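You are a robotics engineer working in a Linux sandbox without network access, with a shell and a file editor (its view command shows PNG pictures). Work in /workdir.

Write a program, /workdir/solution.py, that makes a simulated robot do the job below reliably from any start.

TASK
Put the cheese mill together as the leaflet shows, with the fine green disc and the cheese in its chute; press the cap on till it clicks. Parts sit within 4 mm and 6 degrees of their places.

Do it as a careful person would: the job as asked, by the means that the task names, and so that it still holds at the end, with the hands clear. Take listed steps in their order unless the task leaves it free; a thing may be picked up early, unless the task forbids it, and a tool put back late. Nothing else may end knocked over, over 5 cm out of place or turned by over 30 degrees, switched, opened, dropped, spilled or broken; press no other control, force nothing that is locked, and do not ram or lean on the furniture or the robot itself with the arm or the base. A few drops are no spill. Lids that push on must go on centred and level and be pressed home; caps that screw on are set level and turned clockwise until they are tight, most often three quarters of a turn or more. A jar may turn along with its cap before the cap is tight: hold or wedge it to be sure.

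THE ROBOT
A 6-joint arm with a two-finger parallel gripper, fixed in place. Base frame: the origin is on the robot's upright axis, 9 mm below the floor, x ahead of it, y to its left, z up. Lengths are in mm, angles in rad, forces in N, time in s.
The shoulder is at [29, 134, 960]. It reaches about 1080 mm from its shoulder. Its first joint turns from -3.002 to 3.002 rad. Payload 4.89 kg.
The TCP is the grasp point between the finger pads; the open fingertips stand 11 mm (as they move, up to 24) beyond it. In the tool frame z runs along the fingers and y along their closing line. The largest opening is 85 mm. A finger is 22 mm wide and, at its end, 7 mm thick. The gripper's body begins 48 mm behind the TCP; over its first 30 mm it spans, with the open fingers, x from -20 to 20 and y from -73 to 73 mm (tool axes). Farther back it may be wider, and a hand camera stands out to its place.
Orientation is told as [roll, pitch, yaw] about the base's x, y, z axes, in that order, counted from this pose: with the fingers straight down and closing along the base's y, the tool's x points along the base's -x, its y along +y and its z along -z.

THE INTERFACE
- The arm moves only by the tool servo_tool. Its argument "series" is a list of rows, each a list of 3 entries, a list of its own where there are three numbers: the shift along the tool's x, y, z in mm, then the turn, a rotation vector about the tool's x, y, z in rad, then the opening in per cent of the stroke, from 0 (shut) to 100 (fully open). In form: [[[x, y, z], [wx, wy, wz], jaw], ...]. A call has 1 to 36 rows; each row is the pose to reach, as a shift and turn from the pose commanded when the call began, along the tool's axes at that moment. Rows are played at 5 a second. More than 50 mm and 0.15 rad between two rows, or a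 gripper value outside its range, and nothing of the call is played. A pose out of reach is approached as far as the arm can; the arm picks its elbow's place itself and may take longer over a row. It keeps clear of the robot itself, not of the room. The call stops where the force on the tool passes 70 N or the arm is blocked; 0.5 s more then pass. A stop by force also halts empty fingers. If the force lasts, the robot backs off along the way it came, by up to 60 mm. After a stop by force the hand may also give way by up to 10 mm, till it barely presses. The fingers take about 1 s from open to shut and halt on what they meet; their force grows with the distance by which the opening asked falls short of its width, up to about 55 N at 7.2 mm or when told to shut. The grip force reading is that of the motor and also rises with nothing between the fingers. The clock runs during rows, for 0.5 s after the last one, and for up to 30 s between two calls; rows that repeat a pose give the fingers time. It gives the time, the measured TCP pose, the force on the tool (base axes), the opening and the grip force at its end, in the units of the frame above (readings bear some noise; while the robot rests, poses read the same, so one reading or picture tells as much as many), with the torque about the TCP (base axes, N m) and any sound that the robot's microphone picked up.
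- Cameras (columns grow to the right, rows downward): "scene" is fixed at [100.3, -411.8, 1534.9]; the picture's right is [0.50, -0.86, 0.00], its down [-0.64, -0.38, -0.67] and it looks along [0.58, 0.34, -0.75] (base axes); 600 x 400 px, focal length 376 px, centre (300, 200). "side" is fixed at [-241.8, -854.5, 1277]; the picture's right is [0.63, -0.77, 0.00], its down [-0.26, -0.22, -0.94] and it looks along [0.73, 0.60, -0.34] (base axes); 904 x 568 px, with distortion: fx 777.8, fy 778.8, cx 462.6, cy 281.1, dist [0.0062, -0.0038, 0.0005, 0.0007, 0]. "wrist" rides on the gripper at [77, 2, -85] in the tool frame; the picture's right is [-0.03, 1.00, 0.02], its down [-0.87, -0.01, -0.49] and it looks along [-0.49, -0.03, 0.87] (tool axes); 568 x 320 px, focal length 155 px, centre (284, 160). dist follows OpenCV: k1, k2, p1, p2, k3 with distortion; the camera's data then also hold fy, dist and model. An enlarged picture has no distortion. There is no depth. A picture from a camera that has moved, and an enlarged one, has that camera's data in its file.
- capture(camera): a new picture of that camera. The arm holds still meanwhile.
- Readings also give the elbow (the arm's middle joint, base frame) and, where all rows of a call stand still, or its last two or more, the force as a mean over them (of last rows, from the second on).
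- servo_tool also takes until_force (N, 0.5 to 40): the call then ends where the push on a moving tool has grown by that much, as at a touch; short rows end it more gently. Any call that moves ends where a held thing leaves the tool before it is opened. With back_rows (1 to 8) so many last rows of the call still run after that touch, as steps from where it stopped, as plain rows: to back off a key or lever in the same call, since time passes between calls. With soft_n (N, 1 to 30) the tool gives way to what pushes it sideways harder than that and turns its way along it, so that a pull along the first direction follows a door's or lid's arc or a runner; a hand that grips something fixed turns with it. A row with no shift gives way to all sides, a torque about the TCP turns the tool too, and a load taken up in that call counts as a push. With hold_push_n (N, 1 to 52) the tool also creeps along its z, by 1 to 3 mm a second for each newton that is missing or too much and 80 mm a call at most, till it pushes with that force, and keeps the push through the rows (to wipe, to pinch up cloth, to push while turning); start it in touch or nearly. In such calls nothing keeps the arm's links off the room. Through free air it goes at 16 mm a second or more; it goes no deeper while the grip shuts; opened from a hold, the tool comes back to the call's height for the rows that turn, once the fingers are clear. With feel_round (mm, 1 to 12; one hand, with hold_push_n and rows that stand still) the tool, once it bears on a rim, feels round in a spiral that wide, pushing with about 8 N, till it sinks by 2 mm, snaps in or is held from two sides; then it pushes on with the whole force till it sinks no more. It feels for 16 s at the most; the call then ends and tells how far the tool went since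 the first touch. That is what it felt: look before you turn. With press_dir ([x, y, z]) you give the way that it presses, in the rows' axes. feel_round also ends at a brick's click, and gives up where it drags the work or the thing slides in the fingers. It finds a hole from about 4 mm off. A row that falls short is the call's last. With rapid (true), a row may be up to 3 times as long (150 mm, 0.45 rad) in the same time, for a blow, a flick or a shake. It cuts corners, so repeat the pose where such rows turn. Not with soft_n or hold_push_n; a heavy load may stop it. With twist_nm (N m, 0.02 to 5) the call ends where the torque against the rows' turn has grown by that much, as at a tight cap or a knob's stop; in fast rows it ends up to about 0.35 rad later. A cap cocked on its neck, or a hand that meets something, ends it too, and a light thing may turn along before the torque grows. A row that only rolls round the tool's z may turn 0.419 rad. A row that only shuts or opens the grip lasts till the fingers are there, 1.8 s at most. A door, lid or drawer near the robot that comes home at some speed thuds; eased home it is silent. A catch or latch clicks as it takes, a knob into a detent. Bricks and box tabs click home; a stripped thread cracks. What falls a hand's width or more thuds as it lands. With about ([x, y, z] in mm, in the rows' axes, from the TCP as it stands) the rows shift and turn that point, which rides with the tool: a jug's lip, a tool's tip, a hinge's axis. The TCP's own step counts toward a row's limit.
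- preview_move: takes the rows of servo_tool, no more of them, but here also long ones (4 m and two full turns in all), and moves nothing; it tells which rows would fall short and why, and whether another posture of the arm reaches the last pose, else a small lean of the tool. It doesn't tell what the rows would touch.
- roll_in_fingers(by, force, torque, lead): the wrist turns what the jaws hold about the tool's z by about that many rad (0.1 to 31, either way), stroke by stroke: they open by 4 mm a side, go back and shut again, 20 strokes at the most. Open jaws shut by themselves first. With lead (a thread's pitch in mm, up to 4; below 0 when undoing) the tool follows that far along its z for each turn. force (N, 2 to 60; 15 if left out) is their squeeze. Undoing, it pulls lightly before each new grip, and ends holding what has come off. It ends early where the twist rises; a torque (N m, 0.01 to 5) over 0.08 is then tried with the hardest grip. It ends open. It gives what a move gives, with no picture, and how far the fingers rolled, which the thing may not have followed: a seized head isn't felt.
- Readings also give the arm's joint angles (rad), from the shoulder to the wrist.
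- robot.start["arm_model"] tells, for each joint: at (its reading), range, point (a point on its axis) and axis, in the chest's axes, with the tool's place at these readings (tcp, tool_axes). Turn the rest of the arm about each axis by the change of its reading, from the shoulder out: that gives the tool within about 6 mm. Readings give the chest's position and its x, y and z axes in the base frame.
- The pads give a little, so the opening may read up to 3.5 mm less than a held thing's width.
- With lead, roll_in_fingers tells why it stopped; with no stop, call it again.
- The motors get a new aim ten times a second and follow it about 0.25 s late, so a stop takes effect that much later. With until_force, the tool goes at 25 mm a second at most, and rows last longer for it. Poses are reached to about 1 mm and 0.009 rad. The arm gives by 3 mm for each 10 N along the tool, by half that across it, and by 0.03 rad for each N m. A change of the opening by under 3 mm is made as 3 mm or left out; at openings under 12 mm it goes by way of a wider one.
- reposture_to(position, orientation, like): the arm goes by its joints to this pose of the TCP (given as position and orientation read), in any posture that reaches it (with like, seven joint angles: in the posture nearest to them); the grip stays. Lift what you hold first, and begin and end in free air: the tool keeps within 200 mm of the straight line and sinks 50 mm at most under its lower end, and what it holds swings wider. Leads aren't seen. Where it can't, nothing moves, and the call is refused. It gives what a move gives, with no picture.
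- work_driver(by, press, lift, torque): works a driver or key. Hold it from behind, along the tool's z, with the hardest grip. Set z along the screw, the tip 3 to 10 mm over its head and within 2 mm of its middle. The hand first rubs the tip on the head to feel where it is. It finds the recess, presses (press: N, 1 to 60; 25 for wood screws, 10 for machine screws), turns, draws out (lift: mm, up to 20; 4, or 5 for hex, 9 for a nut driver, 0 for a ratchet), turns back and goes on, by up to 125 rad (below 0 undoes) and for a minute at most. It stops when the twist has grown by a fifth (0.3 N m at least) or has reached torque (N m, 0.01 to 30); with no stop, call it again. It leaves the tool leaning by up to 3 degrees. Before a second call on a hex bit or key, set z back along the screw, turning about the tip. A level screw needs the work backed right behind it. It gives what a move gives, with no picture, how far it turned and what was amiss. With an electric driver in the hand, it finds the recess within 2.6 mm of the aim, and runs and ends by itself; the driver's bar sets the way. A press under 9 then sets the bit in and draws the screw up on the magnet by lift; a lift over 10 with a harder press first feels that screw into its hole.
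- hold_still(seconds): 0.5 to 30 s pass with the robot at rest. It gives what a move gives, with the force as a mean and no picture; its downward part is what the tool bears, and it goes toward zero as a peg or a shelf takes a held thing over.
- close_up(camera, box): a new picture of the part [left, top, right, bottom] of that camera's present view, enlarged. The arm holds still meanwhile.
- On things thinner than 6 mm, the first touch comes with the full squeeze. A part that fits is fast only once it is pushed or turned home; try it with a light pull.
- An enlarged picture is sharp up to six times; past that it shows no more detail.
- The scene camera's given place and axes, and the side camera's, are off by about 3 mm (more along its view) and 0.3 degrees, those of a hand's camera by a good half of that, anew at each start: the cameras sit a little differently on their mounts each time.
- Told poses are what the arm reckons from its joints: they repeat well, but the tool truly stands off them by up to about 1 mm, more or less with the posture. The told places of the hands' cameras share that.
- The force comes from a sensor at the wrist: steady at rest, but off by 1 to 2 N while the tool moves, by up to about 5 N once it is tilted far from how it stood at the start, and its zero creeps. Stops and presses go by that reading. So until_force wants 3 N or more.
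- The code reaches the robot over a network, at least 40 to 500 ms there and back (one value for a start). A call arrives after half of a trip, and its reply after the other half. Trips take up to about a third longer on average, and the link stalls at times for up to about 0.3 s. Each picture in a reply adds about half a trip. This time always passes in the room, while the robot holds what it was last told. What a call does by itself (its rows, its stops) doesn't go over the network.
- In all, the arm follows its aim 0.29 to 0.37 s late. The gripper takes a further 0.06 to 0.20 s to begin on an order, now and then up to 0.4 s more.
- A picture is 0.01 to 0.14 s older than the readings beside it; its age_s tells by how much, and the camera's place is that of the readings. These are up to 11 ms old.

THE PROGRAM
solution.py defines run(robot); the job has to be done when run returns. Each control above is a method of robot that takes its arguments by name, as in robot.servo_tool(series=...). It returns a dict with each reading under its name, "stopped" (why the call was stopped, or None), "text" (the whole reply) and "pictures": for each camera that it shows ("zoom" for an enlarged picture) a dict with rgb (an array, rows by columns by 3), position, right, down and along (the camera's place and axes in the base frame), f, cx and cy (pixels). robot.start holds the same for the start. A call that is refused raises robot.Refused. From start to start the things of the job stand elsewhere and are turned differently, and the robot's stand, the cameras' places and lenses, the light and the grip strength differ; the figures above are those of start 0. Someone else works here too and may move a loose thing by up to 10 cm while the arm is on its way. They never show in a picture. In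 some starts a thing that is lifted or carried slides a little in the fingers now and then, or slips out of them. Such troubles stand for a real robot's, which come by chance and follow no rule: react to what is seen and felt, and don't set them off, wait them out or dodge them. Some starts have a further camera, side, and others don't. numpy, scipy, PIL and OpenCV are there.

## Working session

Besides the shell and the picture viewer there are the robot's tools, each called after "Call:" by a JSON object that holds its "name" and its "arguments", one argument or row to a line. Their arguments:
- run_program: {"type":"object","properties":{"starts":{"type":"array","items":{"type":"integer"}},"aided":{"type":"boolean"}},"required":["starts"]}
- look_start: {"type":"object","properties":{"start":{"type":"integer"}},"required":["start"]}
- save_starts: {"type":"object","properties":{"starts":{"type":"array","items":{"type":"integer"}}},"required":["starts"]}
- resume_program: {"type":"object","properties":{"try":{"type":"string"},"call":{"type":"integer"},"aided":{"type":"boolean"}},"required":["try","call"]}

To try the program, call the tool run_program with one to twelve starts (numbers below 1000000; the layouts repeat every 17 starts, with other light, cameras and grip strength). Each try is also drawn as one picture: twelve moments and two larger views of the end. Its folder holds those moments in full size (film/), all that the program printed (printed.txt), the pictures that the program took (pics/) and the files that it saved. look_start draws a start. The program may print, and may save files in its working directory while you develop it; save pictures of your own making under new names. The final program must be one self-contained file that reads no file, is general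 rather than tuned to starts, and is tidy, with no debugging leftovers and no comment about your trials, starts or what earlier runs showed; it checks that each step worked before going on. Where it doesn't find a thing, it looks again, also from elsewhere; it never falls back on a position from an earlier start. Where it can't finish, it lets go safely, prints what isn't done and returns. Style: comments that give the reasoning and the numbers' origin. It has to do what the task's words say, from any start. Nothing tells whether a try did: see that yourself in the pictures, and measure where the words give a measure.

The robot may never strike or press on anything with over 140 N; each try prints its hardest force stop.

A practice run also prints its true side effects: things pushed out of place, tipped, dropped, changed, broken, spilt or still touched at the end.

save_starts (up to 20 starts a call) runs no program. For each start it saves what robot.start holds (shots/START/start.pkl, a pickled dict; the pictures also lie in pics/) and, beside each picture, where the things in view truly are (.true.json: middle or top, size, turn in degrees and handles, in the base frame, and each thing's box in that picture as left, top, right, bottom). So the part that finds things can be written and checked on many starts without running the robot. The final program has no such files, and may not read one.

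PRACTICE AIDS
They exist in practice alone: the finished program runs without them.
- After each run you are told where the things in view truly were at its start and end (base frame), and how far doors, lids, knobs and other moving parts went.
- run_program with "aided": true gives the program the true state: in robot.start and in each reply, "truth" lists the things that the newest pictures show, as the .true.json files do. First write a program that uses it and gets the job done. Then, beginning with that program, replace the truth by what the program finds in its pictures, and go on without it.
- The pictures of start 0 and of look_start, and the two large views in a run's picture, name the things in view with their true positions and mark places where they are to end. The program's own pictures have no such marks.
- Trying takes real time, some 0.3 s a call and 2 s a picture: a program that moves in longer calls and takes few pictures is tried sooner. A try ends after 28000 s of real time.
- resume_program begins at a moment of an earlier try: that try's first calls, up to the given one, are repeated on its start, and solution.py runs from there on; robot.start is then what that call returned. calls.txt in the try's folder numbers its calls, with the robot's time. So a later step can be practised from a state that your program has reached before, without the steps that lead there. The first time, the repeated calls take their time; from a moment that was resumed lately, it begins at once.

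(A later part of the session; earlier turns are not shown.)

```bash
cd /workdir && cat src/55_room* src/60_scout*
```

```text
# ----------------------------------------------------------------------------------------------
# What is known of the table, and where that leaves room for the hand
# ----------------------------------------------------------------------------------------------

class Room:
    def __init__(self, arm):
        self.arm, self.parts = arm, kit()
        self.base, self.rack = self.parts[0], Part("rack", RACK, 1, None)
        self.spare = Part("coarse disc", DISC, 24, Mark("red", 0, 10, (0, 0, 12)))
        self.table = 740.0      # a usual table's height, only to frame the first look at the base
        self.overview = self.bare = self.outside = None

    def named(self, name):
        return next(part for part in self.parts if part.name == name)

    def things(self, *but):
        return [thing for thing in [*self.parts, self.rack, self.spare] if thing.at is not None and thing not in but]

    def screens(self, *but):
        return [(thing.shape, thing.at) for thing in self.things(*but)]

    def points(self, *but):
        return np.vstack([np.zeros((0, 3)), *(thing.points for thing in self.things(*but))])

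    def heights(self, margin, *but):
        """A plan of the highest known top within a margin of each cell."""
        points, tops = self.points(*but), self.overview.places(self.table)[..., 2].copy()
        np.maximum.at(tops, self.overview.cells(points), points[:, 2])
        return cv2.dilate(tops, cv2.getStructuringElement(cv2.MORPH_ELLIPSE, (2 * int(margin / CELL) + 1,) * 2))

    def chart(self, overview):
        """Note how far each place lies outside the open table: there may be a wall or a leaflet."""
        self.overview, self.bare = overview, overview.bare(self.base.at)
        # Gaps as small as the loose parts, under 150 mm, count as table.
        near = ndimage.distance_transform_edt(~self.bare & (self.heights(10) <= self.table), CELL) < 75
        self.outside = ndimage.distance_transform_edt(ndimage.distance_transform_edt(near, CELL) < 75, CELL)

    def seat(self, part):
        """Where a part belongs, centred on its guide as that truly sits."""
        guide, seat = self.named(part.guide), self.base.at @ part.seat
        height = min(part.seat[2, 3] + part.entry - guide.seat[2, 3], guide.shape.points[:, 2].max())
        mouth = apply(guide.at, (*(part.seat - guide.seat)[:2, 3], height))
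        return upright((*mouth[:2], seat[2, 3]), yaw_of(guide.at if guide.name == "lid" else seat))

    def cost(self, tool, opening, points):
        """How awkward a pose of the tool is among points; infinite where it won't go."""
        arm, hull = self.arm, hand_hull(opening)
        lean = tilt_of(tool @ DOWN)
        around = (tool, shift(z=80) @ tool, tool @ shift(z=-60))
        if lean > 1.05 or not all(arm.reaches(at, self.table + 20) for at in around):
            return np.inf
        own, local = apply(tool, hull.points), apply(inv(tool), points)
        local = local[length(local[:, :2]) < 112]
        gaps = np.array([solid.distance(apply(into, local)).min(initial=12) for solid, into in zip(hull.solids, hull.into)])
        if gaps[0] < 0.3 or gaps[1:].min() < 3 or own[:, 2].min() < self.table + 0.8:
            return np.inf
        beyond = 0 if self.outside is None else self.outside[self.overview.cells(own)].max()
        return (np.sum((12 - gaps) ** 2) / 40 + (beyond / 25) ** 2 + 10 * lean ** 2
                + 0.3 * wrap(facing(tool) - arm.azimuth(tool[:3, 3])) ** 2)

    def choose(self, part, targets, ignored=None):
        """The easiest way to take a part to one of the targets: (grip, its pose, its target), or None."""
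        ends = [(np.array([part.at @ turn for turn in part.turns]), self.points(part)),
                (np.array([target @ turn for target in targets for turn in part.turns]), self.points(part, ignored))]

        def leaning(poses, grip):
            return 10 * np.arccos(np.clip(-(poses @ grip.tool)[:, 2, 2], -1, 1)) ** 2

        bounds = [grip.cost + sum(leaning(poses, grip).min() for poses, _ in ends) for grip in part.grips]
        least, choice = 45, None
        for index in np.argsort(bounds):
            grip = part.grips[index]
            if bounds[index] >= least:
                break
            if not grip.clears(part.shape):
                continue
            total, chosen = grip.cost, []
            for poses, points in ends:
                costs = [self.cost(at @ grip.tool, grip.opening, points) if total + bound < least else np.inf
                         for at, bound in zip(poses, leaning(poses, grip))]
                total += min(costs)
                chosen.append(poses[np.argmin(costs)])
            if total < least:
                least, choice = total, (grip, *chosen)
        return choice

    def set_downs(self, part, rest, near):
        """Poses in which a part rests on the bare table, on a roomy spot near a point."""
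        room = ndimage.distance_transform_edt(self.bare & (self.heights(5, part) <= self.table), CELL)
        tall = self.heights(130, part) > self.table + 60
        places = self.overview.places(self.table)
        out = length(places[..., :2] - self.arm.pivot[:2])
        merit = (np.minimum(room, part.shape.radius + 50) - 25 * tall - 0.06 * length(places - near)
                 - np.maximum(abs(out - 600) - 150, 0))
        spot = places[np.unravel_index(merit.argmax(), merit.shape)]
        points = apply(rest, part.shape.points)
        foot = shift(*-apply(rest, part.shape.middle)[:2], -points[:, 2].min()) @ rest
        return [upright(spot, yaw) @ foot for yaw in np.arange(8) * np.pi / 4]

    def route(self, goal, opening, held=None, hold=None):
        """Poses from the tool's to a goal that pass 15 mm over all that is known.

        Any loose part may have been moved into the way, so none of the route is lower than they are.
        A held part goes no higher than it has to, to keep its fall short if it slips.
        """
        own = hand_hull(opening).points
        if held:
            own = np.vstack([own, apply(hold, held.shape.points)])
        loose = [part.shape.points[:, 2].max() for part in self.parts if not part.fitted and part is not held]
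        tops = np.maximum(self.heights(22, held), self.table + max([18] + [top for top in loose if top < 50]))
        start = shift(z=goal[2, 3] - self.arm.tool[2, 3]) @ self.arm.tool
        path = [start] + self.arm.between(start, goal, 18 if held else 35)
        lifts = [15 + (tops[self.overview.cells(points)] - points[:, 2]).max() for points in (apply(at, own) for at in path)]
        if held:
            lifts = ndimage.grey_closing(ndimage.maximum_filter(lifts, 3), 5)
        else:
            lifts = np.maximum(max(lifts), np.linspace(self.arm.tool[2, 3] - goal[2, 3], 0, len(path)))
        return [shift(z=lift) @ at for lift, at in zip(lifts, path)] + [goal]


# ----------------------------------------------------------------------------------------------
# Finding the parts
# ----------------------------------------------------------------------------------------------

FOUND = 0.55    # share of a shape's edges that must be seen; a true fit has over 0.65, a false one under 0.4
WIDE = (8, 6, 4, 2, 1.2, 0.8)       # a fit's widths in pixels for a rough first guess
STANDING = (3, 3, 0.5, 0.004, 0.004, 0.06)      # a fit's slack for a part that stands on a known level
FREE = (4, 4, 4, 0.1, 0.1, 0.1)


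class Setback(Exception):
    """A step has not worked, but may on another try."""


class GiveUp(Exception):
    """The job can't be finished."""


class Scout:
    """Moves the hand's camera about and notes in the room what it finds."""

    def __init__(self, robot, arm, eyes, room):
        self.robot, self.arm, self.eyes, self.room = robot, arm, eyes, room

    def go(self, goal):
        """Take the empty hand somewhere, its fingers out of the camera's way."""
        arm, room = self.arm, self.room
        arm.jaw = 70
        if room.overview:
            route = room.route(goal, arm.jaw)
        else:
            route = [shift(z=max(room.table + 330 - arm.tool[2, 3], 0)) @ arm.tool, goal]
        if not arm.move(*route):
            arm.move(shift(z=60) @ arm.tool, until_force=15)
            raise Setback("the hand was stopped on its way")

    def look(self, points, margin, distance, side=0.0, lean=0.0):
        """A picture of points from the easiest pose that has about this yaw off the arm's, and this lean."""
        middle = (points.min(0) + points.max(0)) / 2
        azimuth, known, options = self.arm.azimuth(middle), self.room.points(), []
        for turn, tilt, farther in grid((0, -0.4, 0.4, -0.9, 0.9), (0, 0.2, 0.45), (0, 70)).reshape(-1, 3):
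            yaw = azimuth + side + turn
            tool = self.eyes.view(middle, yaw, distance + farther, -(lean + tilt) * heading(yaw + np.pi / 2))
            options.append((self.room.cost(shift(z=-20) @ tool, 70, known) + 10 * turn ** 2 + farther / 30, tool))
        cost, tool = min(options, key=lambda option: option[0])
        if cost == np.inf:
            return []
        self.go(tool)
        return [self.eyes.snap(points, margin)]

    def overview(self, centre, turn=0.0):
        """Three wide pictures whose strips of 1100 x 500 mm cross over a centre."""
        pictures = []
        for side, lean in ((-1.05, 0.2), (0, 0), (1.05, 0.2)):
            yaw = self.arm.azimuth(centre) + side + turn
            views = [self.eyes.view(centre, yaw, 570, -tilt * heading(yaw + np.pi / 2)) for tilt in (lean, 0.3, 0.45)]
            self.go(next((view for view in views if self.arm.reaches(view, self.room.table)), views[-1]))
            # The fingers fill the lower half of the whole picture.
            pictures.append(self.eyes.zoom(np.tile(self.eyes.whole.size, 2) * (0.23, 0, 0.77, 0.54)))
        return Overview(pictures, centre)

    def refresh(self, turn=0.0):
        self.room.chart(self.overview(self.centre, turn))

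    def fit(self, part, guess, pictures, slack):
        """The best fit near a guess; the three ways round of the keyed parts look nearly alike."""
        ways = (0, THIRD, -THIRD) if part.shape in (BASE, HOUSING, LID) and not part.fitted else (0,)
        frame = shift(*apply(guess, part.shape.middle))
        fits = [Fit(part.shape, guess @ spin(way), pictures, slack, frame, self.room.screens(part), widths=WIDE)
                for way in ways]
        return max(fits, key=lambda fit: fit.score)

    @staticmethod
    def believable(part, fit, pictures):
        """Whether a fit rests on enough edges; the two discs differ only in colour."""
        if fit.score < FOUND or fit.count < 45:
            return False
        hub = apply(fit.at, [8 * heading(angle) + 18 * UP for angle in range(6)])
        red, green, _ = np.median([picture.colours(picture.project(hub)[0]) for picture in pictures], (0, 1, 2))
        return part.shape is not DISC or (green > red) == (part.name == "green disc")

    def standing(self, part, guess, pivot, pictures, span, slack=STANDING):
        """The fit of a part that stands within span of a guess, turned any way about a pivot."""
        search = Search(part.shape, pivot, pictures, self.room.screens(part), self.room.table - 10 * slack[2])
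        return self.fit(part, search.level(guess, pivot, span, 2.5, part.yaws(3))[0], pictures, slack)

    def marks(self, part, foot):
        """Where the overview shows a part's mark on the open table, ranked by colour and outline."""
        room, mark = self.room, part.mark
        allowed = (room.outside < 30) & (room.heights(5, part) <= room.table)
        search = Search(part.shape, self.centre, room.overview.pictures, room.screens(part), room.table)
        rated = [(min(colour, 0.4) + search.level(shift(*place - mark.at), place, 16, 4, part.yaws(8))[1], place)
                 for place, colour in room.overview.marks(mark, room.table + foot + mark.at[2], allowed)]
        return [place for _, place in sorted(rated, key=lambda item: -item[0])[:4]]

    def find_standing(self, part, foot=0.0, slack=STANDING):
        """Look at a part's marks from 430 mm, which keeps the hand over the leaflets; true if it is found."""
        for place in self.marks(part, foot):
            reach = length((part.shape.points - part.mark.at)[:, :2]).max()
            pictures = self.look(np.array([place, place - UP * part.mark.at]), reach + 20, 430)
            if pictures:
                fit = self.standing(part, shift(*place - part.mark.at), place, pictures, 20, slack)
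                if self.believable(part, fit, pictures):
                    part.at = fit.at
                    return True
        return False

    def find_base(self):
        """Find the base about where the scene camera looks, and with it the table's height."""
        base, scene = self.room.base, Picture(self.robot.start["pictures"]["scene"])
        for aside, higher in ((0, 0), (-0.3, 30), (0.3, -30)):
            centre = scene.on_level(scene.centre * (1, 1 + aside), self.room.table + higher)
            overview = self.overview(centre)
            near = length(overview.places(centre[2]) - centre) < 300
            for place, _ in list(overview.marks(base.mark, centre[2] + base.mark.at[2], near))[:4]:
                pictures = self.look(place[None], 110, 450)
                if pictures:
                    fit = self.standing(base, shift(*place - base.mark.at), place, pictures, 15, (10, 10, 20, 0, 0, 0.1))
                    if self.believable(base, fit, pictures):
                        base.at, self.room.table = fit.at, fit.at[2, 3]
                        return pictures
        raise GiveUp("the mill's base was not found")

    def calibrate(self, pictures):
        """Refine the base and the camera's seat together; only leaning views tell their heights apart."""
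        base = self.room.base
        for side, lean in ((-1.5, 0), (-1.5, 0.45), (0, 0.5), (0, 0), (0, -0.2), (1.5, 0), (1.5, 0.45), (1.5, -0.4)):
            yaw = self.arm.azimuth(base.middle) + side
            view = self.eyes.view(base.middle, yaw, 240, -lean * heading(yaw + np.pi / 2))
            if self.arm.reaches(view, self.room.table) and self.arm.move(view):
                pictures.append(self.eyes.snap(base.points, 12))
        for _ in range(2):
            fit = Fit(BASE, base.at, pictures, (5, 5, 8, 0, 0, 0.05), mount_slack=[2, 2, 5, 0.004, 0.004, 0.004],
                      widths=(10, *WIDE))
            self.eyes.correction = self.eyes.correction @ fit.mount
            base.at = self.fit(base, fit.at, pictures, (1, 1, 1, 0, 0, 0.05)).at
        if fit.score < FOUND:
            raise GiveUp("the mill's base could not be measured")
        base.fitted, self.room.table, self.centre = True, base.at[2, 3], base.at[:3, 3]

    def find_rack(self):
        """The crank's red knob leads to the rack, and the rack's holes to the bare steel parts."""
        room, crank, rack = self.room, self.room.named("crank"), self.room.rack
        if not self.find_standing(crank, 22.7, (3, 3, 0.5, 0.05, 0.05, 0.06)):
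            return
        peg = np.r_[crank.at[:2, 3], room.table]
        guess = self.standing(rack, shift(*peg) @ shift(-99.5), peg, self.look(peg[None], 240, 430), 3).at
        pictures = self.look(apply(guess, np.vstack([RACK.points, RACK.points + 100 * UP])), 10, 400, lean=0.2)
        fit = self.fit(rack, guess, pictures, STANDING)
        if fit.score < 0.4:
            return
        rack.at = fit.at
        for hole in (-100, -52, -4, 44):
            fits = [(self.fit(part, rack.at @ shift(hole, 0, foot), pictures, STANDING), part)
                    for shape, foot in ((LEG, 4), (SPINDLE, 6))
                    for part in [p for p in room.parts if p.shape is shape and p.at is None][:1]]
            for fit, part in sorted(fits, key=lambda item: item[0].score)[-1:]:
                if fit.score > FOUND:
                    part.at = fit.at

    def survey(self):
        self.calibrate(self.find_base())
        room = self.room
        for turn in (0.0, 0.5):
            self.refresh(turn)
            if room.rack.at is None:
                self.find_rack()
            # Large parts first: their details can pass for small ones.
            for part in sorted([*room.parts, room.spare], key=lambda part: -part.shape.radius):
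                if part.at is None and part.mark:
                    self.find_standing(part)
            if all(part.at is not None for part in room.parts):
                return

    def rests_there(self, part, at):
        """Whether a part at a pose touches something without being in it."""
        points = apply(at, part.shape.points)
        gap = min([points[:, 2].min() - self.room.table]
                  + [shape.distance(apply(inv(other), points)).min() for shape, other in self.room.screens(part)]
                  + [part.shape.distance(apply(inv(at), self.room.points(part))).min()])
        return -2.5 < gap < 2

    def find_among(self, part, places):
        """Look from three sides for a part that lies anyhow with its core at one of the places."""
        pictures = [picture for side in (-1.9, 0, 1.9)
                    for picture in self.look(places, 10 + part.shape.radius / 2, 330, side, 0.2)]
        if len(pictures) < 2:
            return False
        search = Search(part.shape, places.mean(0), pictures, self.room.screens(part), self.room.table)
        fits = [self.fit(part, guess, pictures, FREE) for guess in search.anyhow(places, part.rests + [roll(np.pi)])]
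        fits = [fit for fit in fits if fit.score > FOUND and self.rests_there(part, fit.at)]
        if fits:
            part.at = max(fits, key=lambda fit: (fit.score - 0.4) * np.sqrt(fit.count)).at
        return bool(fits)

    def find_again(self, part, lost):
        """Find a part that was last known at the pose lost: by what has changed, then by its colour."""
        room, earlier = self.room, self.room.overview
        cube = grid(*[ticks(-12, 12, 6)] * 3).reshape(-1, 3)
        for turn in (0.0, 0.5):
            self.refresh(turn)
            options = []
            if lost is not None and turn == 0:
                last = apply(lost, part.shape.middle)
                ceiling = room.heights(30, part) + part.shape.radius
                options = room.overview.changes(earlier, room.screens(part), room.table, ceiling)
                options = sorted(options, key=lambda places: length((places - last)[:, :2]).min())[:5] + [last + cube]
            if any(self.find_among(part, places) for places in options):
                return
            if part.mark and (self.find_standing(part)
                              or any(self.find_among(part, place + cube * part.shape.radius / 15) for place in self.marks(part, 0))):
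                return
        raise GiveUp(f"the {part.name} was not found")
```

```bash
cd /workdir && cat src/70_job* dev/hooks.py dev/ed.py
```

```text
# ----------------------------------------------------------------------------------------------
# The job
# ----------------------------------------------------------------------------------------------

# Where a part is tried next when it bears on a rim: rings about as far apart as the fits are loose.
PECKS = [np.zeros(3)] + [radius * heading(2.4 * k) for radius, count in ((0.9, 5), (1.8, 8)) for k in range(count)]


class Job:
    def __init__(self, robot):
        self.robot, self.arm = robot, Arm(robot)
        self.eyes, self.room = Eyes(robot, self.arm), Room(self.arm)
        self.scout = Scout(robot, self.arm, self.eyes, self.room)
        self.held = self.grip = self.hold = self.lost = None

    def lose(self, part, why):
        self.lost = self.arm.tool @ self.hold if self.held else part.at
        self.held, part.at, part.fitted = None, None, False
        raise Setback(f"the {part.name} {why}")

    def carry(self, *goals, **options):
        """Move with the held part, and make sure that it is still there."""
        done = self.arm.move(*goals, **options)
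        self.check_held()
        return done

    def check_held(self):
        # The pads give by up to 3.5 mm; empty fingers go on to the opening asked.
        empty = self.arm.opening < max(self.grip.width - 3.5, self.arm.jaw + 0.15)
        if empty or "left the tool" in (self.arm.reply["stopped"] or ""):
            self.robot.hold_still(seconds=3)
            self.arm.set_jaw(self.grip.opening)
            lost = self.arm.tool @ self.hold
            self.withdraw()
            self.hold = inv(self.arm.tool) @ lost
            self.lose(self.held, "is not in the fingers")

    def withdraw(self):
        back = self.arm.tool @ shift(z=-30)
        self.arm.move(back, shift(z=30) @ back @ shift(z=-20), steps=(8, 20))

    def plan(self, part):
        """Choose grip and target: the seat if one grip can get there, else a better pose on the table."""
        room = self.room
        if part.shape is CHEESE:
            faces = [np.eye(4), roll(np.pi)] + [turn(side * np.pi / 2) for turn in (roll, pitch) for side in (-1, 1)]
            part.at = min((part.at @ shift(*CHEESE.middle) @ face @ shift(*-CHEESE.middle) for face in faces), key=tilt_of)
        if len(part.turns) == 24 and tilt_of(part.at) > 0.1:
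            part.at = part.at @ spin(bearing(part.at[2]))      # so that some grips close level
        threaded = room.named("spindle") if part.guide == "spindle" else None
        seat = shift(z=part.drop) @ room.seat(part)
        choice = room.choose(part, [seat], threaded)
        if not choice and part.shape is CRANK:
            # A crank can't stand on the table: it goes on any way round and is then taken anew.
            choice = room.choose(part, [seat @ spin(k * np.pi / 2) for k in (1, 2, 3)], threaded)
        if choice:
            return (*choice, True)
        for rest in part.rests:
            choice = room.choose(part, room.set_downs(part, rest, part.middle))
            if choice:
                return (*choice, False)
        raise GiveUp(f"the hand can't get at the {part.name} as it lies")

    def pick(self, part, grip):
        arm, room = self.arm, self.room
        tool = part.at @ grip.tool
        # The hand waits with its tips 12 mm short of the part, and higher than the cup is tall.
        back = max(36 - apply(inv(tool), part.points)[:, 2].min(), 24 + (room.table + 62 - tool[2, 3]) / -tool[2, 2])
        self.scout.go(tool @ shift(z=-back))
        arm.jaw = grip.opening
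        # It looks again half way down, for someone may have moved the part by then.
        for left in (min(back, 28), 0):
            fit = self.scout.fit(part, part.at, [self.eyes.snap(part.points, 10)], STANDING)
            if fit.score < FOUND:
                self.withdraw()
                self.lose(part, "is not where it was")
            if length(turn_of(inv(part.at) @ fit.at)) > 1:
                part.at = fit.at
                self.withdraw()
                raise Setback(f"the {part.name} is turned otherwise than it seemed")
            part.at, tool = fit.at, fit.at @ grip.tool
            arm.move(tool @ shift(z=-left - 5), tool @ shift(z=-left), steps=(4, 4 if left else 1.5), until_force=6)
            if arm.reply["stopped"] and length(arm.tool[:3, 3] - tool[:3, 3]) > 3:
                self.withdraw()
                self.lose(part, "could not be reached: the hand met something")
        if arm.reply["stopped"]:
            arm.move(shift(z=1) @ arm.tool)
        else:
            arm.settle(tool, (0, 0, 15))
        self.held, self.grip, self.hold = part, grip, inv(arm.tool) @ part.at
        self.shut(part, grip)
        self.check_held()
        if not self.carry(shift(z=35) @ arm.tool, steps=[5], until_force=12):
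            self.let_go()
            self.lose(part, "is caught on something")

    def shut(self, part, grip):
        """Grip fully, but the cheese with under 7 N: the force grows by 7.6 N for each mm asked."""
        if part.shape is not CHEESE:
            self.arm.set_jaw(max(grip.width - 8, 0))
            return
        asked = grip.width - 0.7
        for _ in range(4):
            self.arm.set_jaw(asked)
            if self.arm.reply["finger_force"] > 3:
                return
            # The fingers make no change under 3 mm, so they open before they shut further.
            self.arm.set_jaw(asked + 4)
            asked -= 0.4
        self.arm.set_jaw(asked)

    def let_go(self):
        arm = self.arm
        if arm.force[2] > 4:
            arm.move(shift(z=0.3 * (arm.force[2] - 2)) @ arm.tool)      # the arm gives 0.3 mm per N
        self.held.at = arm.tool @ self.hold
        self.held = None
        arm.set_jaw(self.grip.opening)
        self.withdraw()

    def measure_hold(self):
        """See how the part sits in the fingers. Between the pads it can slide and swing."""
        part = self.held
        picture = self.eyes.snap(apply(self.arm.tool @ self.hold, part.shape.points), 10)
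        at, pads = picture.tool @ self.hold, picture.tool @ shift(z=14)
        firm = Fit(part.shape, at, [picture], (0.6, 0.6, 0.2, 0.01, 0.01, 0.02), pads)
        guesses = np.array([pads @ pose((x, 0, z), (0, swing, 0)) @ inv(pads) @ at for x, z, swing in
                            grid(ticks(-8, 8, 1), ticks(-6, 14, 1), ticks(-0.3, 0.3, 0.025)).reshape(-1, 3)])
        guess = guesses[Search(part.shape, pads[:3, 3], [picture], [], 0).rate(guesses, 0.7).argmax()]
        slid = max((Fit(part.shape, start, [picture], (3, 0.6, 3, 0.015, 0.08, 0.05), pads, widths=WIDE)
                    for start in (at, guess)), key=lambda fit: fit.score)
        # One picture tells little about the distance, so a slide is believed only if it fits clearly better.
        fit = slid if slid.score > firm.score + 0.05 else firm
        self.hold = inv(picture.tool) @ fit.at
        return fit.score > FOUND

    def measure_mill(self):
        """See where the parts fitted so far stand now, from the very pose in which the next goes on."""
        room = self.room
        fitted = [part for part in room.parts if part.fitted]
        mill = joined([(part.shape, inv(room.base.at) @ part.at) for part in fitted])
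        for span in (0, 120):
            picture = self.eyes.snap(apply(room.base.at, mill.points), 5 + span)
            screens = [(self.held.shape, picture.tool @ self.hold)] if self.held else []
            guess = room.base.at
            if span:
                search = Search(mill, guess[:3, 3], [picture], screens, room.table)
                guess = search.level(guess, guess[:3, 3], span, 3, ticks(-0.5, 0.5, 0.05))[0]
            fit = Fit(mill, guess, [picture], (3, 3, 0.2, 0, 0, 0.03), screens=screens, widths=WIDE[1:])
            if fit.score > FOUND:
                moved = fit.at @ inv(room.base.at)
                for part in fitted:
                    part.at = moved @ part.at
                return True
        return False

    def travel(self, target):
        if not self.carry(*self.room.route(target @ inv(self.hold), self.grip.width, self.held, self.hold), steps=[22] * 200):
            raise Setback(f"the {self.held.name} met something on its way")

    def insert(self, part, turn):
        """Lower the held part onto its seat; false if it bears on something above that."""
        arm, room = self.arm, self.room

        def over(height, aside=np.zeros(3)):
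            return shift(*aside + height * UP) @ room.seat(part) @ turn

        def height():
            return (arm.tool @ self.hold)[2, 3] - room.seat(part)[2, 3]

        def sink():
            # A stop comes 0.3 s late, so it goes at 5 mm/s where it is likely to touch.
            now, end = height(), part.drop or -3
            legs = [(z, step) for z, step in ((part.entry - 5, 1), (end + 16, 3), (end, 1)) if end <= z < now]
            legs = [leg for leg in legs if leg[0] <= legs[0][0]]
            self.carry(*[shift(z=z - now) @ arm.tool for z, _ in legs], steps=[step for _, step in legs], until_force=5)
            return height() < part.drop + (5 if part.shape is CAP else 2)

        for _ in range(4):
            if length((arm.tool @ self.hold - over(part.entry + 15))[:3, 3]) > 8:
                self.travel(over(part.entry + 15))
            if not (self.measure_hold() and self.measure_mill()):
                return False
            if apart(arm.tool @ self.hold, over(0)) < 8:
                break
        self.carry(over(part.entry + 12) @ inv(self.hold))
        start = part.entry + 3
        for aside in PECKS:
            self.carry(over(start, aside) @ inv(self.hold), steps=[5])
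            arm.settle(over(start, aside) @ inv(self.hold), self.hold[:3, 3])
            if sink():
                return True
            if part.shape in (LEG, SPINDLE):
                # These have only 0.4 mm of play, less than the arm's steps; their holes don't give way.
                arm.play([np.eye(4)] * 2, hold_push_n=8, feel_round=3, press_dir=(-arm.tool[2, :3]).tolist())
                self.check_held()
                if height() < 2 or sink():
                    return True
                break
            start = height() + 3
            self.carry(shift(z=3) @ arm.tool)
        self.carry(shift(z=part.entry + 15 - height()) @ arm.tool, steps=[4], until_force=15)
        return False

    def set_down(self, target):
        self.travel(shift(z=20) @ target)
        self.measure_hold()
        self.carry(*[shift(z=z) @ target @ inv(self.hold) for z in (18, 6, -5)], steps=(4, 4, 1), until_force=4)
        self.let_go()

    def put_aside(self):
        """Put the held part on the table, turned as nearly as it can rest to how it is held."""
        at = self.arm.tool @ self.hold
        rest = max((rest @ turn for rest in self.held.rests for turn in self.held.turns), key=lambda rest: rest[2, :3] @ at[2, :3])
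        points = self.room.points(self.held)
        self.set_down(min(self.room.set_downs(self.held, rest, at[:3, 3]),
                          key=lambda target: min(self.room.cost(target @ inv(self.hold), self.grip.opening, points), 99)
                          + length(turn_of(inv(at) @ target))))

    def press_cap(self, cap):
        """Press the cap with the shut fingertips till it clicks; push fits take up to 49 N."""
        arm, room = self.arm, self.room
        top = apply(cap.at, (0, 0, 17)) + tip_length(0) * UP
        points = room.points(cap, room.named("spindle"))
        tool = min((upright(top, yaw) @ DOWN for yaw in np.arange(12) * np.pi / 6), key=lambda t: room.cost(t, 0, points))
        self.scout.go(shift(z=40) @ tool)
        arm.set_jaw(0)
        arm.move(shift(z=5) @ tool, steps=[4], until_force=6)
        arm.settle(shift(z=5) @ tool, (0, 0, tip_length(0)))
        arm.move(shift(z=-15) @ arm.tool, steps=[1], until_force=5)
        clicked = arm.clicked()
        for force in (20, 35, 52):
            if not clicked:
                arm.play([np.eye(4)] * 10, hold_push_n=force)
                clicked = arm.clicked()
        self.withdraw()
        return clicked

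    def check_seat(self, part):
        """Look from two sides whether a part sits within 3 mm and 5 degrees of its seat."""
        lean = 0.05 if part.shape is CHEESE else 0.3      # the cheese shows only down the chute
        pictures = [picture for side in (-0.8, 0.8) for picture in self.scout.look(part.points, 15, 270, side, lean)]
        seat = self.room.seat(part)
        part.fitted = True
        fit = self.scout.fit(part, seat, pictures, (2, 2, 2, 0.03, 0.03, 0.06))
        miss = inv(seat) @ fit.at
        turned = tilt_of(miss) if len(part.turns) == 24 else length(turn_of(miss))
        if fit.score < 0.5 or length(apply(miss, part.shape.middle) - part.shape.middle) > 3.2 or turned > 0.09:
            self.lose(part, "does not sit on its seat")
        part.at = fit.at

    def fit_once(self, part):
        if part.at is None:
            self.scout.find_again(part, self.lost)
        self.scout.refresh()
        grip, part.at, target, seating = self.plan(part)
        turn = spin(yaw_of(inv(self.room.seat(part)) @ target))
        self.pick(part, grip)
        self.measure_hold()
        if not seating:
            self.set_down(target)
            self.lose(part, "was put down to be taken anew")
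        if not self.insert(part, turn):
            self.put_aside()
            self.lose(part, "would not go on")
        self.let_go()
        self.check_seat(part)

    def fit(self, part):
        self.lost = None
        for _ in range(8):
            try:
                if self.held:
                    self.put_aside()
                return self.fit_once(part)
            except Setback as setback:
                print(f"Trying again: {setback}.")
        raise GiveUp(f"the {part.name} could not be fitted")

    def assemble(self):
        self.scout.survey()
        for part in self.room.parts[1:]:
            self.fit(part)
        cap = self.room.named("cap")
        if not (self.press_cap(cap) or self.press_cap(cap)):
            raise GiveUp("no click was heard from the cap")
        self.check_seat(cap)


def run(robot):
    job = Job(robot)
    try:
        job.assemble()
        print("The cheese mill is put together.")
    except (GiveUp, Setback, robot.Refused) as reason:
        missing = ", ".join(part.name for part in job.room.parts if not part.fitted)
        print(f"Not finished: {reason}. Not fitted: {missing or 'nothing'}.")
import pickle, time, traceback, sys
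from PIL import Image
np.set_printoptions(suppress=True, linewidth=250, precision=1)
NAMES={'base':'cheese mill base','leg':'mill leg','cup':'catch cup','housing':'mill housing','spindle':'mill spindle','green disc':'fine shredding disc','lid':'mill lid','cheese':'cheese cube','pusher':'cheese pusher','crank':'mill crank','cap':'spindle cap'}
LOG=open('log.txt','w'); G={'n':0,'t':0,'calls':0}
def log(*a):
    LOG.write('%4d #%d '%(G['t'],G['calls'])+' '.join(' '.join(str(x) for x in a).split())+'\n'); LOG.flush()
_print=print
def print(*a): log('PRINT',*a); _print(*a)
def six(m): return '%s %s'%(m[:3,3],np.degrees(turn_of(m)).round(1))
def desc(part,at): return 'mid %s tilt %.0f yaw %.0f'%(apply(at,part.shape.middle),np.degrees(tilt_of(at)),np.degrees(yaw_of(at)))
def show(tag,p,items,screens=()):
    im=np.clip(p.rgb,0,255).astype(np.uint8).copy()
    for sh,at in items:
        for u in np.rint(p.outline(sh,at,screens)[1]).astype(int): im[u[1]:u[1]+2,u[0]:u[0]+2]=(0,255,0)
    G['n']+=1; Image.fromarray(im).save('v%03d_%s.jpg'%(G['n'],tag.replace(' ','')),quality=90); return 'v%03d'%G['n']
def hook(cls,name):
    old=getattr(cls,name)
    def deco(f): setattr(cls,name,lambda self,*a,**k: f(lambda: old(self,*a,**k),self,*a,**k))
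    return deco
@hook(Arm,'play')
def _(go,self,rows,**k):
    go(); r=self.reply; G['t']=r['time']
    heard=[l for l in r['text'].split('\n') if l.startswith('heard')]
    if r['stopped'] or heard or 'hold_push_n' in k:
        j=G.get('job'); rel=six(inv(j.room.seat(j.held))@self.tool@j.hold) if j and j.held else self.tool[:3,3]
        log('  stop',[f.name for f in traceback.extract_stack() if f.name not in('_','<lambda>','move','carry','play')][-1],k.get('hold_push_n',''),rel,self.force,self.opening,(r['stopped'] or '')[11:55],*heard)
@hook(Scout,'fit')
def _(go,self,part,guess,pictures,slack):
    f=go(); who=[x.name for x in traceback.extract_stack() if x.name not in('_','<lambda>')][-1]
    v=show(part.name+'_'+who,pictures[0],[(part.shape,f.at)],self.room.screens(part)) if pictures else 'nopic'
    log('  fit',who,part.name,'%.2f'%f.score,f.count,desc(part,f.at) if who in('standing','find_among','find_rack') else six(inv(guess)@f.at),v); return f
@hook(Job,'measure_hold')
def _(go,self):
    h=self.hold; r=go(); log('  hold',r,six(shift(z=-14)@self.hold@inv(h)@shift(z=14)),self.arm.opening,self.arm.reply['finger_force'],G['scores'][-3:],show(self.held.name+'_hold',G['pic'],[(self.held.shape,G['pic'].tool@self.hold)])); return r
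@hook(Job,'measure_mill')
def _(go,self):
    h=self.room.base.at; r=go(); log('  mill',r,six(inv(h)@self.room.base.at),G['scores'][-1]); return r
@hook(Fit,'__init__')
def _(go,self,*a,**k): go(); G.setdefault('scores',[]).append(round(float(self.score),2))
@hook(Eyes,'zoom')
def _(go,self,box): G['pic']=go(); return G['pic']
@hook(Job,'plan')
def _(go,self,part):
    t=time.process_time(); r=go(); g,a,b,s=r
    log('PLAN',part.name,'seat' if s else 'TABLE',desc(part,a),'grip',g.tool[:3,3],'w',g.width,'lean %.0f %.0f'%tuple(np.degrees(tilt_of(x@g.tool@DOWN)) for x in(a,b)),'cost %.1f %.1f'%(g.cost,self.room.cost(a@g.tool,g.opening,self.room.points(part))),'cpu %.0f'%(time.process_time()-t)); return r
@hook(Job,'__init__')
def _(go,self,robot): go(); G['job']=self
@hook(Scout,'survey')
def _(go,self):
    try: go()
    finally:
        r=self.room; log('SURVEY',[p.name for p in r.parts if p.at is None],r.table,six(self.eyes.correction))
        if r.overview:
            pickle.dump(dict(ov=G['first'],ats=[p.at for p in r.parts],rack=r.rack.at,spare=r.spare.at,table=r.table),open('survey.pkl','wb'))
            pl=list(r.overview.plans(r.table)); im=sum(c*s[...,None] for c,s in pl)/np.maximum(sum(s*1 for c,s in pl),1)[...,None]
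            im[r.bare^ndimage.binary_erosion(r.bare)]=(0,255,0); im[(r.outside>0)&(r.outside<4)]=(255,0,255); Image.fromarray(np.uint8(np.clip(im,0,255))[::-1,::-1]).save('chart.png')
def pack(p): return dict(rgb=np.uint8(p.rgb),f=p.f,centre=p.centre,camera=p.camera,tool=p.tool,rods=[(s.solids[0].z[1],s.solids[0].radius[0],at) for s,at in p.screens[1:]])
@hook(Room,'chart')
def _(go,self,ov):
    if 'first' not in G: G['first']=([pack(p) for p in ov.pictures],ov.corner+PLAN_REACH)
    go()
def truth(self,part):
    out=[]
    for cam in('wrist','scene'):
        for t in self.robot.capture(camera=cam).get('truth',[]):
            if t['name']==NAMES[part.name] and not any(q.at is not None and q is not part and q.name==part.name and length(q.middle-t['centre'])<6 for q in self.room.parts): out.append(t)
    return out[:1]
@hook(Overview,'changes')
def _(go,self,earlier,*a):
    r=go(); log('  changes',[(len(c),c.mean(0).round()) for c in r][:8]); G['ov']=([pack(p) for p in earlier.pictures],[pack(p) for p in self.pictures],self.corner+PLAN_REACH); return r
@hook(Search,'anyhow')
def _(go,self,places,*a):
    G.setdefault('hunts',[]).append((places,[pack(p) for p in self.pictures])); t=time.process_time(); r=go(); log('  hunt at',places.mean(0),len(places),'cpu %.0f'%(time.process_time()-t)); return r
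@hook(Scout,'find_again')
def _(go,self,part,*a):
    G['hunts']=[]; G['ov']=None; log('FIND',part.name)
    try: return go()
    finally:
        T=truth(self,part) if 'truth' in self.robot.start else []
        log('FOUND',part.name,desc(part,part.at) if part.at is not None else None,'TRUTH',[(t['centre'],t['tilt'],t['yaw']) for t in T])
        G['n']+=1; pickle.dump(dict(index=self.room.parts.index(part),ats=[p.at for p in self.room.parts],fitted=[p.fitted for p in self.room.parts],rack=self.room.rack.at,spare=self.room.spare.at,table=self.room.table,truth=T,hunts=G['hunts'],ov=G['ov'],lost=a),open('case%03d.pkl'%G['n'],'wb'))
class Counting:
    def __init__(self,robot): self.r=robot; self.start=robot.start; self.Refused=robot.Refused
    def __getattr__(self,n):
        def f(**k): G['calls']+=1; return getattr(self.r,n)(**k)
        return f
_run=run
def run(robot):
    try: _run(Counting(robot))
    finally: log('END cpu %.0f'%time.process_time())
def sub(f,*pairs):
    f='/workdir/'+f; s=open(f).read()
    for a,b in zip(pairs[::2],pairs[1::2]):
        assert s.count(a)>=1,(f,a); s=s.replace(a,b)
    open(f,'w').write(s)
def span(f,a,b,new):
    f='/workdir/'+f; s=open(f).read(); i=s.index(a); j=s.index(b,i+1) if b else len(s); open(f,'w').write(s[:i]+new+s[j:])
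```

```bash
cd /workdir && ls; ls runs/010_start1 | head -20; grep -n "PLAN lid" -A200 runs/010_start1/log.txt | cut -c1-190
```

```text
__pycache__
dev
mont.py
pics
runs
shots
show.py
solution.py
src
start0
calls.txt
chart.png
film
film.png
log.txt
pics
printed.txt
solution.py
survey.pkl
v001_base_standing.jpg
v002_base_calibrate.jpg
v003_base_calibrate.jpg
v004_crank_standing.jpg
v005_rack_standing.jpg
v006_rack_find_rack.jpg
v007_leg_find_rack.jpg
v008_spindle_find_rack.jpg
v009_leg_find_rack.jpg
v010_spindle_find_rack.jpg
v011_leg_find_rack.jpg
77: 666 #268 PLAN lid seat mid [ 802.2 -220.5 760.3] tilt 0 yaw -124 grip [ 0. -33. 36.9] w 32 lean 0 0 cost 0.6 0.0 cpu 0
78- 672 #270 fit pick lid 0.84 570 [-0.1 0.1 0.6] [0. 0.1 0. ] v057
79- 675 #272 fit pick lid 0.82 508 [-0.2 0.1 0.2] [ 0. -0. -0.] v058
80- 686 #277 hold True [-0. -0.1 -0.1] [-0. 0. 0.1] 31.9 46.4 [0.83, 0.83, 0.83] v059
81- 693 #279 hold True [-0.1 -0. 0.1] [-0. 0. 0.1] 31.9 46.0 [0.82, 0.82, 0.82] v060
82- 693 #280 mill True [0. 0. 0.2] [-0. 0. -0.] 0.87
83- 711 #285 stop sink [ 0.1 -0.6 -0.4] [ 0.2 0.1 -0.1] [-0.5 -0.4 4.1] 31.9 row 16: the force on the tool changed by as
84- 727 #292 fit check_seat lid 0.87 1213 [-0. -0.5 -0.9] [ 0.2 0.1 -0.2] v061
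85- 742 #298 PLAN cheese seat mid [ 361.9 -471.3 753.6] tilt 0 yaw 80 grip [ 0. 0. 36.7] w 22 lean 0 0 cost 1.7 0.1 cpu 0
86- 750 #301 fit pick cheese 0.76 149 [ 0.5 -0.1 0.8] [-0.1 0.5 -0.3] v062
87- 753 #303 fit pick cheese 0.76 149 [0.2 0.1 0.4] [0. 0.4 0.4] v063
88- 762 #307 hold True [ 0.2 -0.2 0.2] [ 0.1 -0.6 -0. ] 22.0 3.9 [0.75, 0.79, 0.79] v064
89- 770 #309 hold True [-2.3 0.1 1.4] [ 0. 5.1 -0. ] 22.0 3.5 [0.81, 0.88, 0.88] v065
90- 770 #310 mill True [ 0.3 -0.1 0.2] [-0. 0. 0.1] 0.85
91- 799 #323 fit check_seat cheese 0.77 165 [ 0.4 -0.8 0.2] [-1.6 -0.1 -1. ] v066
92- 813 #329 PLAN pusher seat mid [ 451.4 -358.7 760.2] tilt 0 yaw -55 grip [ 0. 0. 47.1] w 30 lean 0 0 cost 1.2 0.0 cpu 0
93- 819 #331 fit pick pusher 0.71 185 [-0.2 0. 0.8] [-0. 0.2 0.2] v067
94- 821 #333 fit pick pusher 0.71 186 [-0.1 0.1 0.1] [-0. -0. -0.] v068
95- 832 #338 hold True [-0.4 0.3 0.2] [-0.3 -0.4 -0.9] 30.0 47.1 [0.76, 0.79, 0.79] v069
96- 839 #340 hold True [0. 0. 0.1] [-0. -0.3 -0. ] 30.0 47.1 [0.73, 0.74, 0.74] v070
97- 839 #341 mill True [-0.2 -0.1 0.1] [-0. 0. -0.] 0.85
98- 870 #354 fit check_seat pusher 0.73 331 [ 1.3 -1.3 -2.2] [-0.3 -2.5 -0.9] v071
99- 884 #360 PLAN crank seat mid [ 974.9 -203.8 809. ] tilt 3 yaw -47 grip [ 0. 0. 71.8] w 20 lean 3 0 cost 1.1 0.2 cpu 0
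100- 891 #362 fit pick crank 0.78 334 [ 0.6 0.7 -0.7] [ 0.3 0.3 -0.2] v072
101- 895 #364 fit pick crank 0.78 318 [-0. 0. -0.2] [-0. 0.2 0. ] v073
102- 910 #372 hold True [ 0.5 -1. -0.1] [-0.7 0. 1. ] 20.1 47.5 [0.81, 0.81, 0.74] v074
103- 918 #374 hold True [ 0. -0.1 -0. ] [-0.3 -0.3 -0.3] 20.1 47.6 [0.84, 0.84, 0.84] v075
104- 918 #375 mill True [ 0. -0. -0.1] [-0. -0. -0.] 0.83
105- 956 #389 fit check_seat crank 0.82 597 [-1. 0.2 -1.2] [-0.1 1.3 -0. ] v076
106- 970 #395 PLAN cap seat mid [ 435.8 -594.9 750.9] tilt 0 yaw -75 grip [ 0. 0. 29.7] w 22 lean 0 0 cost 1.7 0.0 cpu 1
107- 977 #397 fit pick cap 0.89 132 [ 0. 0.2 -0.2] [ 0.1 -0.3 0.1] v077
108- 980 #399 fit pick cap 0.86 132 [ 0.2 -0.1 0.3] [ 0. -0.2 -0. ] v078
109- 991 #404 hold True [0.2 0.1 0.5] [ 0.1 -0.4 0. ] 21.7 47.1 [0.75, 0.79, 0.72] v079
110- 999 #406 hold True [-0.2 0. 0.3] [ 0.1 -0. 0. ] 21.7 47.1 [0.76, 0.78, 0.78] v080
111- 999 #407 mill True [0. 0.2 0.1] [ 0. 0. -0.1] 0.82
112-1015 #414 stop sink [0.1 0.8 0.6] [ 0.1 -0.1 104.6] [ 0.2 -0.3 1. ] 21.7 row 19: the force on the tool changed by as
113-1030 #420 fit check_seat cap 0.90 266 [0.4 0.4 1.1] [ 0.4 -0. -0. ] v081
114-1043 #424 stop press_cap [ 624.2 -305.2 984.6] [ 0.2 -0.3 0.8] 0.0 row 10: the force on the tool changed by as
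115-1046 #425 stop press_cap 20 [ 624.7 -306.1 984. ] [-0.4 0.4 17.6] 0.0
116-1049 #426 stop press_cap 35 [ 625.1 -306.7 983. ] [-1. 1.2 32.7] 0.0 heard: snap
117-1062 #431 fit check_seat cap 0.89 266 [ 0. 0.5 -0. ] [ 0.8 -0. -0. ] v082
118-1062 #431 PRINT The cheese mill is put together.
119-1062 #431 END cpu 66
```

```bash
cd /workdir && cat dev/tools.py; ls runs/010_start1 | tail -5; ls runs/010_start1/film
```

```text
import json,glob,os,sys,time
from PIL import Image
for _f in sorted(glob.glob('/workdir/src/*.py')): exec(compile(open(_f).read(),_f,'exec'))
np.set_printoptions(suppress=True,linewidth=200,precision=3)
def load(f):
    d=json.load(open(f.replace('.png','.json'))); d['rgb']=np.array(Image.open(f).convert('RGB')); p=Picture(d); p.name=os.path.basename(f); return p
def draw(p,items,k=2,screens=()):
    im=cv2.resize(np.clip(p.rgb,0,255).astype(np.uint8),None,fx=k,fy=k,interpolation=cv2.INTER_CUBIC)
    for sh,at in items:
        _,px,_=p.outline(sh,at,screens)
        for u in (px+.5)*k-.5: cv2.circle(im,(int(round(u[0])),int(round(u[1]))),1,(0,255,0) if sh not in(DISC,HOUSING) else (255,0,255),-1)
    return im
def sheet(ims,out,cols=2):
    H=max(i.shape[0] for i in ims);W=max(i.shape[1] for i in ims);rows=(len(ims)+cols-1)//cols
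    M=np.zeros((H*rows,W*cols,3),np.uint8)
    for j,i in enumerate(ims): M[j//cols*H:j//cols*H+i.shape[0],j%cols*W:j%cols*W+i.shape[1]]=i
    Image.fromarray(M).save(out)
def edge_report(shape,obs,screens=(),reach=7,minn=12):
    """obs: list of (picture, pose). For each edge: radial and height correction."""
    acc={}
    for p,at in obs:
        eye=apply(inv(at),p.eye)
        for si,(s,into) in enumerate(zip(shape.solids,shape.into)):
            names=s.edge_names
            for nm in names:
                s.edge_names=nm
                for e in s.edges(apply(into,eye),0.7):
                    F=at@s.frame
                    P=apply(F,e[:,:3]); T=e[:,3:6]@F[:3,:3].T; O=(e[:,6:]*[1,1,0])@F[:3,:3].T*(-1 if nm in 'BT' else 1)
                    ok=p.shows(P,[(shape,at),*screens])&(shape.distance(apply(s.frame,e[:,:3]+.3*e[:,6:]))>0)
                    if ok.sum()<2: continue
                    P,T,O=P[ok],T[ok],O[ok]; u=p.project(P)[0]; al=p.project(P+.1*T)[0]-u; n=al[:,::-1]*(1,-1); n/=length(n)[:,None]
                    J=np.c_[((p.project(P+.1*O)[0]-u)*n).sum(1),((p.project(P+.1*at[:3,2])[0]-u)*n).sum(1)]*10
                    c,pl=p.edges_across(u,n,reach)
                    key=(type(s).__name__,s.z,tuple(float(x) for x in (s.radius if isinstance(s,Round) else s.half)),float(np.max(s.bore)),nm)
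                    acc.setdefault(key,[]).append((J,c,pl))
            s.edge_names=names
    for key,v in acc.items():
        J,c,pl=(np.vstack(x) for x in zip(*v)); d=np.zeros(2)
        if len(J)<minn: continue
        for w in [4,4,3,3,2,2,1.5,1.5,1,1,1]:
            L=c*np.exp(-.5*((pl-(J@d)[:,None])/w)**2); b=L.argmax(1); i=np.arange(len(J)); W=J.T*L[i,b]
            N=W@J+np.eye(2)*.5; d=np.linalg.solve(N,W@pl[i,b])
        print('  ',*key,'n',len(J),'dr %.2f dz %.2f'%tuple(d),'+-%.2f'%np.sqrt(np.linalg.inv(N)[1,1]),'q %.2f'%L[i,b].mean())
def param_fit(make,par,groups,mount_slack=None,widths=(6,5,4,3,3,2,2,1.5,1.2,1,1,.8,.8),psig=1.5):
    """groups: list of [pictures, pose, slack, screens]; the mount is refined for those with 568 px pictures."""
    names=list(par); th=np.array([par[k] for k in names],float)+np.random.rand(len(names))*.02; n=len(th); N=n+6+6*len(groups)
    sig=np.r_[[psig]*n,mount_slack or [0]*6,np.concatenate([g[2] for g in groups])]; K=np.diag(1/np.maximum(sig,1e-6)**2); tot=np.zeros(N); M=np.eye(4)
    for w in widths:
        sh=make(**dict(zip(names,th))); sh.step*=.5
        ds=[make(**dict(zip(names,th+1e-6*np.eye(n)[i]))) for i in range(n)]
        for d in ds: d.step*=.5
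        R,C,PL=[],[],[]
        for gi,(ps,at,_,scr) in enumerate(groups):
            for p in ps:
                eye=apply(inv(at),p.eye); P0,T=sh.edges(eye); dP=np.array([(d.edges(eye)[0]-P0)*1e6@at[:3,:3].T for d in ds])
                P=apply(at,P0); T=T@at[:3,:3].T; u,dep=p.project(P); al=(p.project(P+.1*T)[0]-u)*10
                ok=p.shows(P,[(sh,at),*scr])&(length(al)*dep>.2*p.f); P,u,al,dep,dP=P[ok],u[ok],al[ok],dep[ok],dP[:,ok]
                if len(P)<3: continue
                nn=al[:,::-1]*(1,-1); nn/=length(nn)[:,None]
                pu=np.c_[nn*p.f,-(nn*(u-p.centre)).sum(1)]@p.camera[:3,:3].T/dep[:,None]
                r=np.zeros((len(P),N)); r[:,:n]=(dP*pu).sum(2).T
                if p.size[0]==568: r[:,n:n+6]=-twist_rows(P,pu,p.camera)
                r[:,n+6+6*gi:n+12+6*gi]=twist_rows(P,pu,shift(*at[:3,3]))
                c,pl=p.edges_across(u,nn,int(3*w+1)); R.append(r);C.append(c);PL.append(pl)
        R,C,PL=map(np.vstack,(R,C,PL)); d=np.zeros(N); i=np.arange(len(R))
        for _ in range(8):
            L=C*np.exp(-.5*((PL-(R@d)[:,None])/w)**2); b=L.argmax(1); W=R.T*L[i,b]/(1.5*w)**2; H=W@R+K; d=np.linalg.solve(H,W@PL[i,b]-K@tot)
        tot+=d; th+=d[:n]; m=pose(d[n:n+3],d[n+3:n+6]); M=M@m; done=set()
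        for gi,g in enumerate(groups):
            e=d[n+6+6*gi:n+12+6*gi]; F=shift(*g[1][:3,3]); g[1]=F@pose(e[:3],e[3:])@inv(F)@g[1]
            for p in g[0]:
                if p.size[0]==568 and id(p) not in done: p.camera=p.camera@m; done.add(id(p))
    sd=np.sqrt(np.diag(np.linalg.inv(H)))
    print(' '.join('%s=%.2f(%.2f)'%x for x in zip(names,th,sd)),'q %.2f'%L[i,b].mean())
    print('    ',*[str(g[1][:3,3])+' %.1f'%np.degrees(yaw_of(g[1])) for g in groups],M[:3,3] if mount_slack else '',turn_of(M) if mount_slack else '')
    return make(**dict(zip(names,th))),M
import pickle
def unpack(r):
    t=r['told']; p=Picture(dict(rgb=r['rgb'],f=r['f'],cx=r['centre'][0]+.5,cy=r['centre'][1]+.5,position=t[:3,3],right=t[:3,0],down=t[:3,1],along=t[:3,2])); p.tag=r['tag']; p.opening=r['opening']; p.read_tool=r['tool']; return p
def recs(d):
    R=pickle.load(open(d+'/rec.pkl','rb')); ps=[unpack(r) for r in R['rec']]
    for p in ps: p.tool=p.told@inv(R['bracket']); p.screens=[(hand_shape(p.opening),p.tool)]
    return ps,R
v078_cap_pick.jpg
v079_cap_hold.jpg
v080_cap_hold.jpg
v081_cap_check_seat.jpg
v082_cap_check_seat.jpg
00_0s.png
01_36s.png
02_88s.png
03_114s.png
04_175s.png
05_254s.png
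06_350s.png
07_491s.png
08_687s.png
09_814s.png
10_951s.png
11_1063s.png
```

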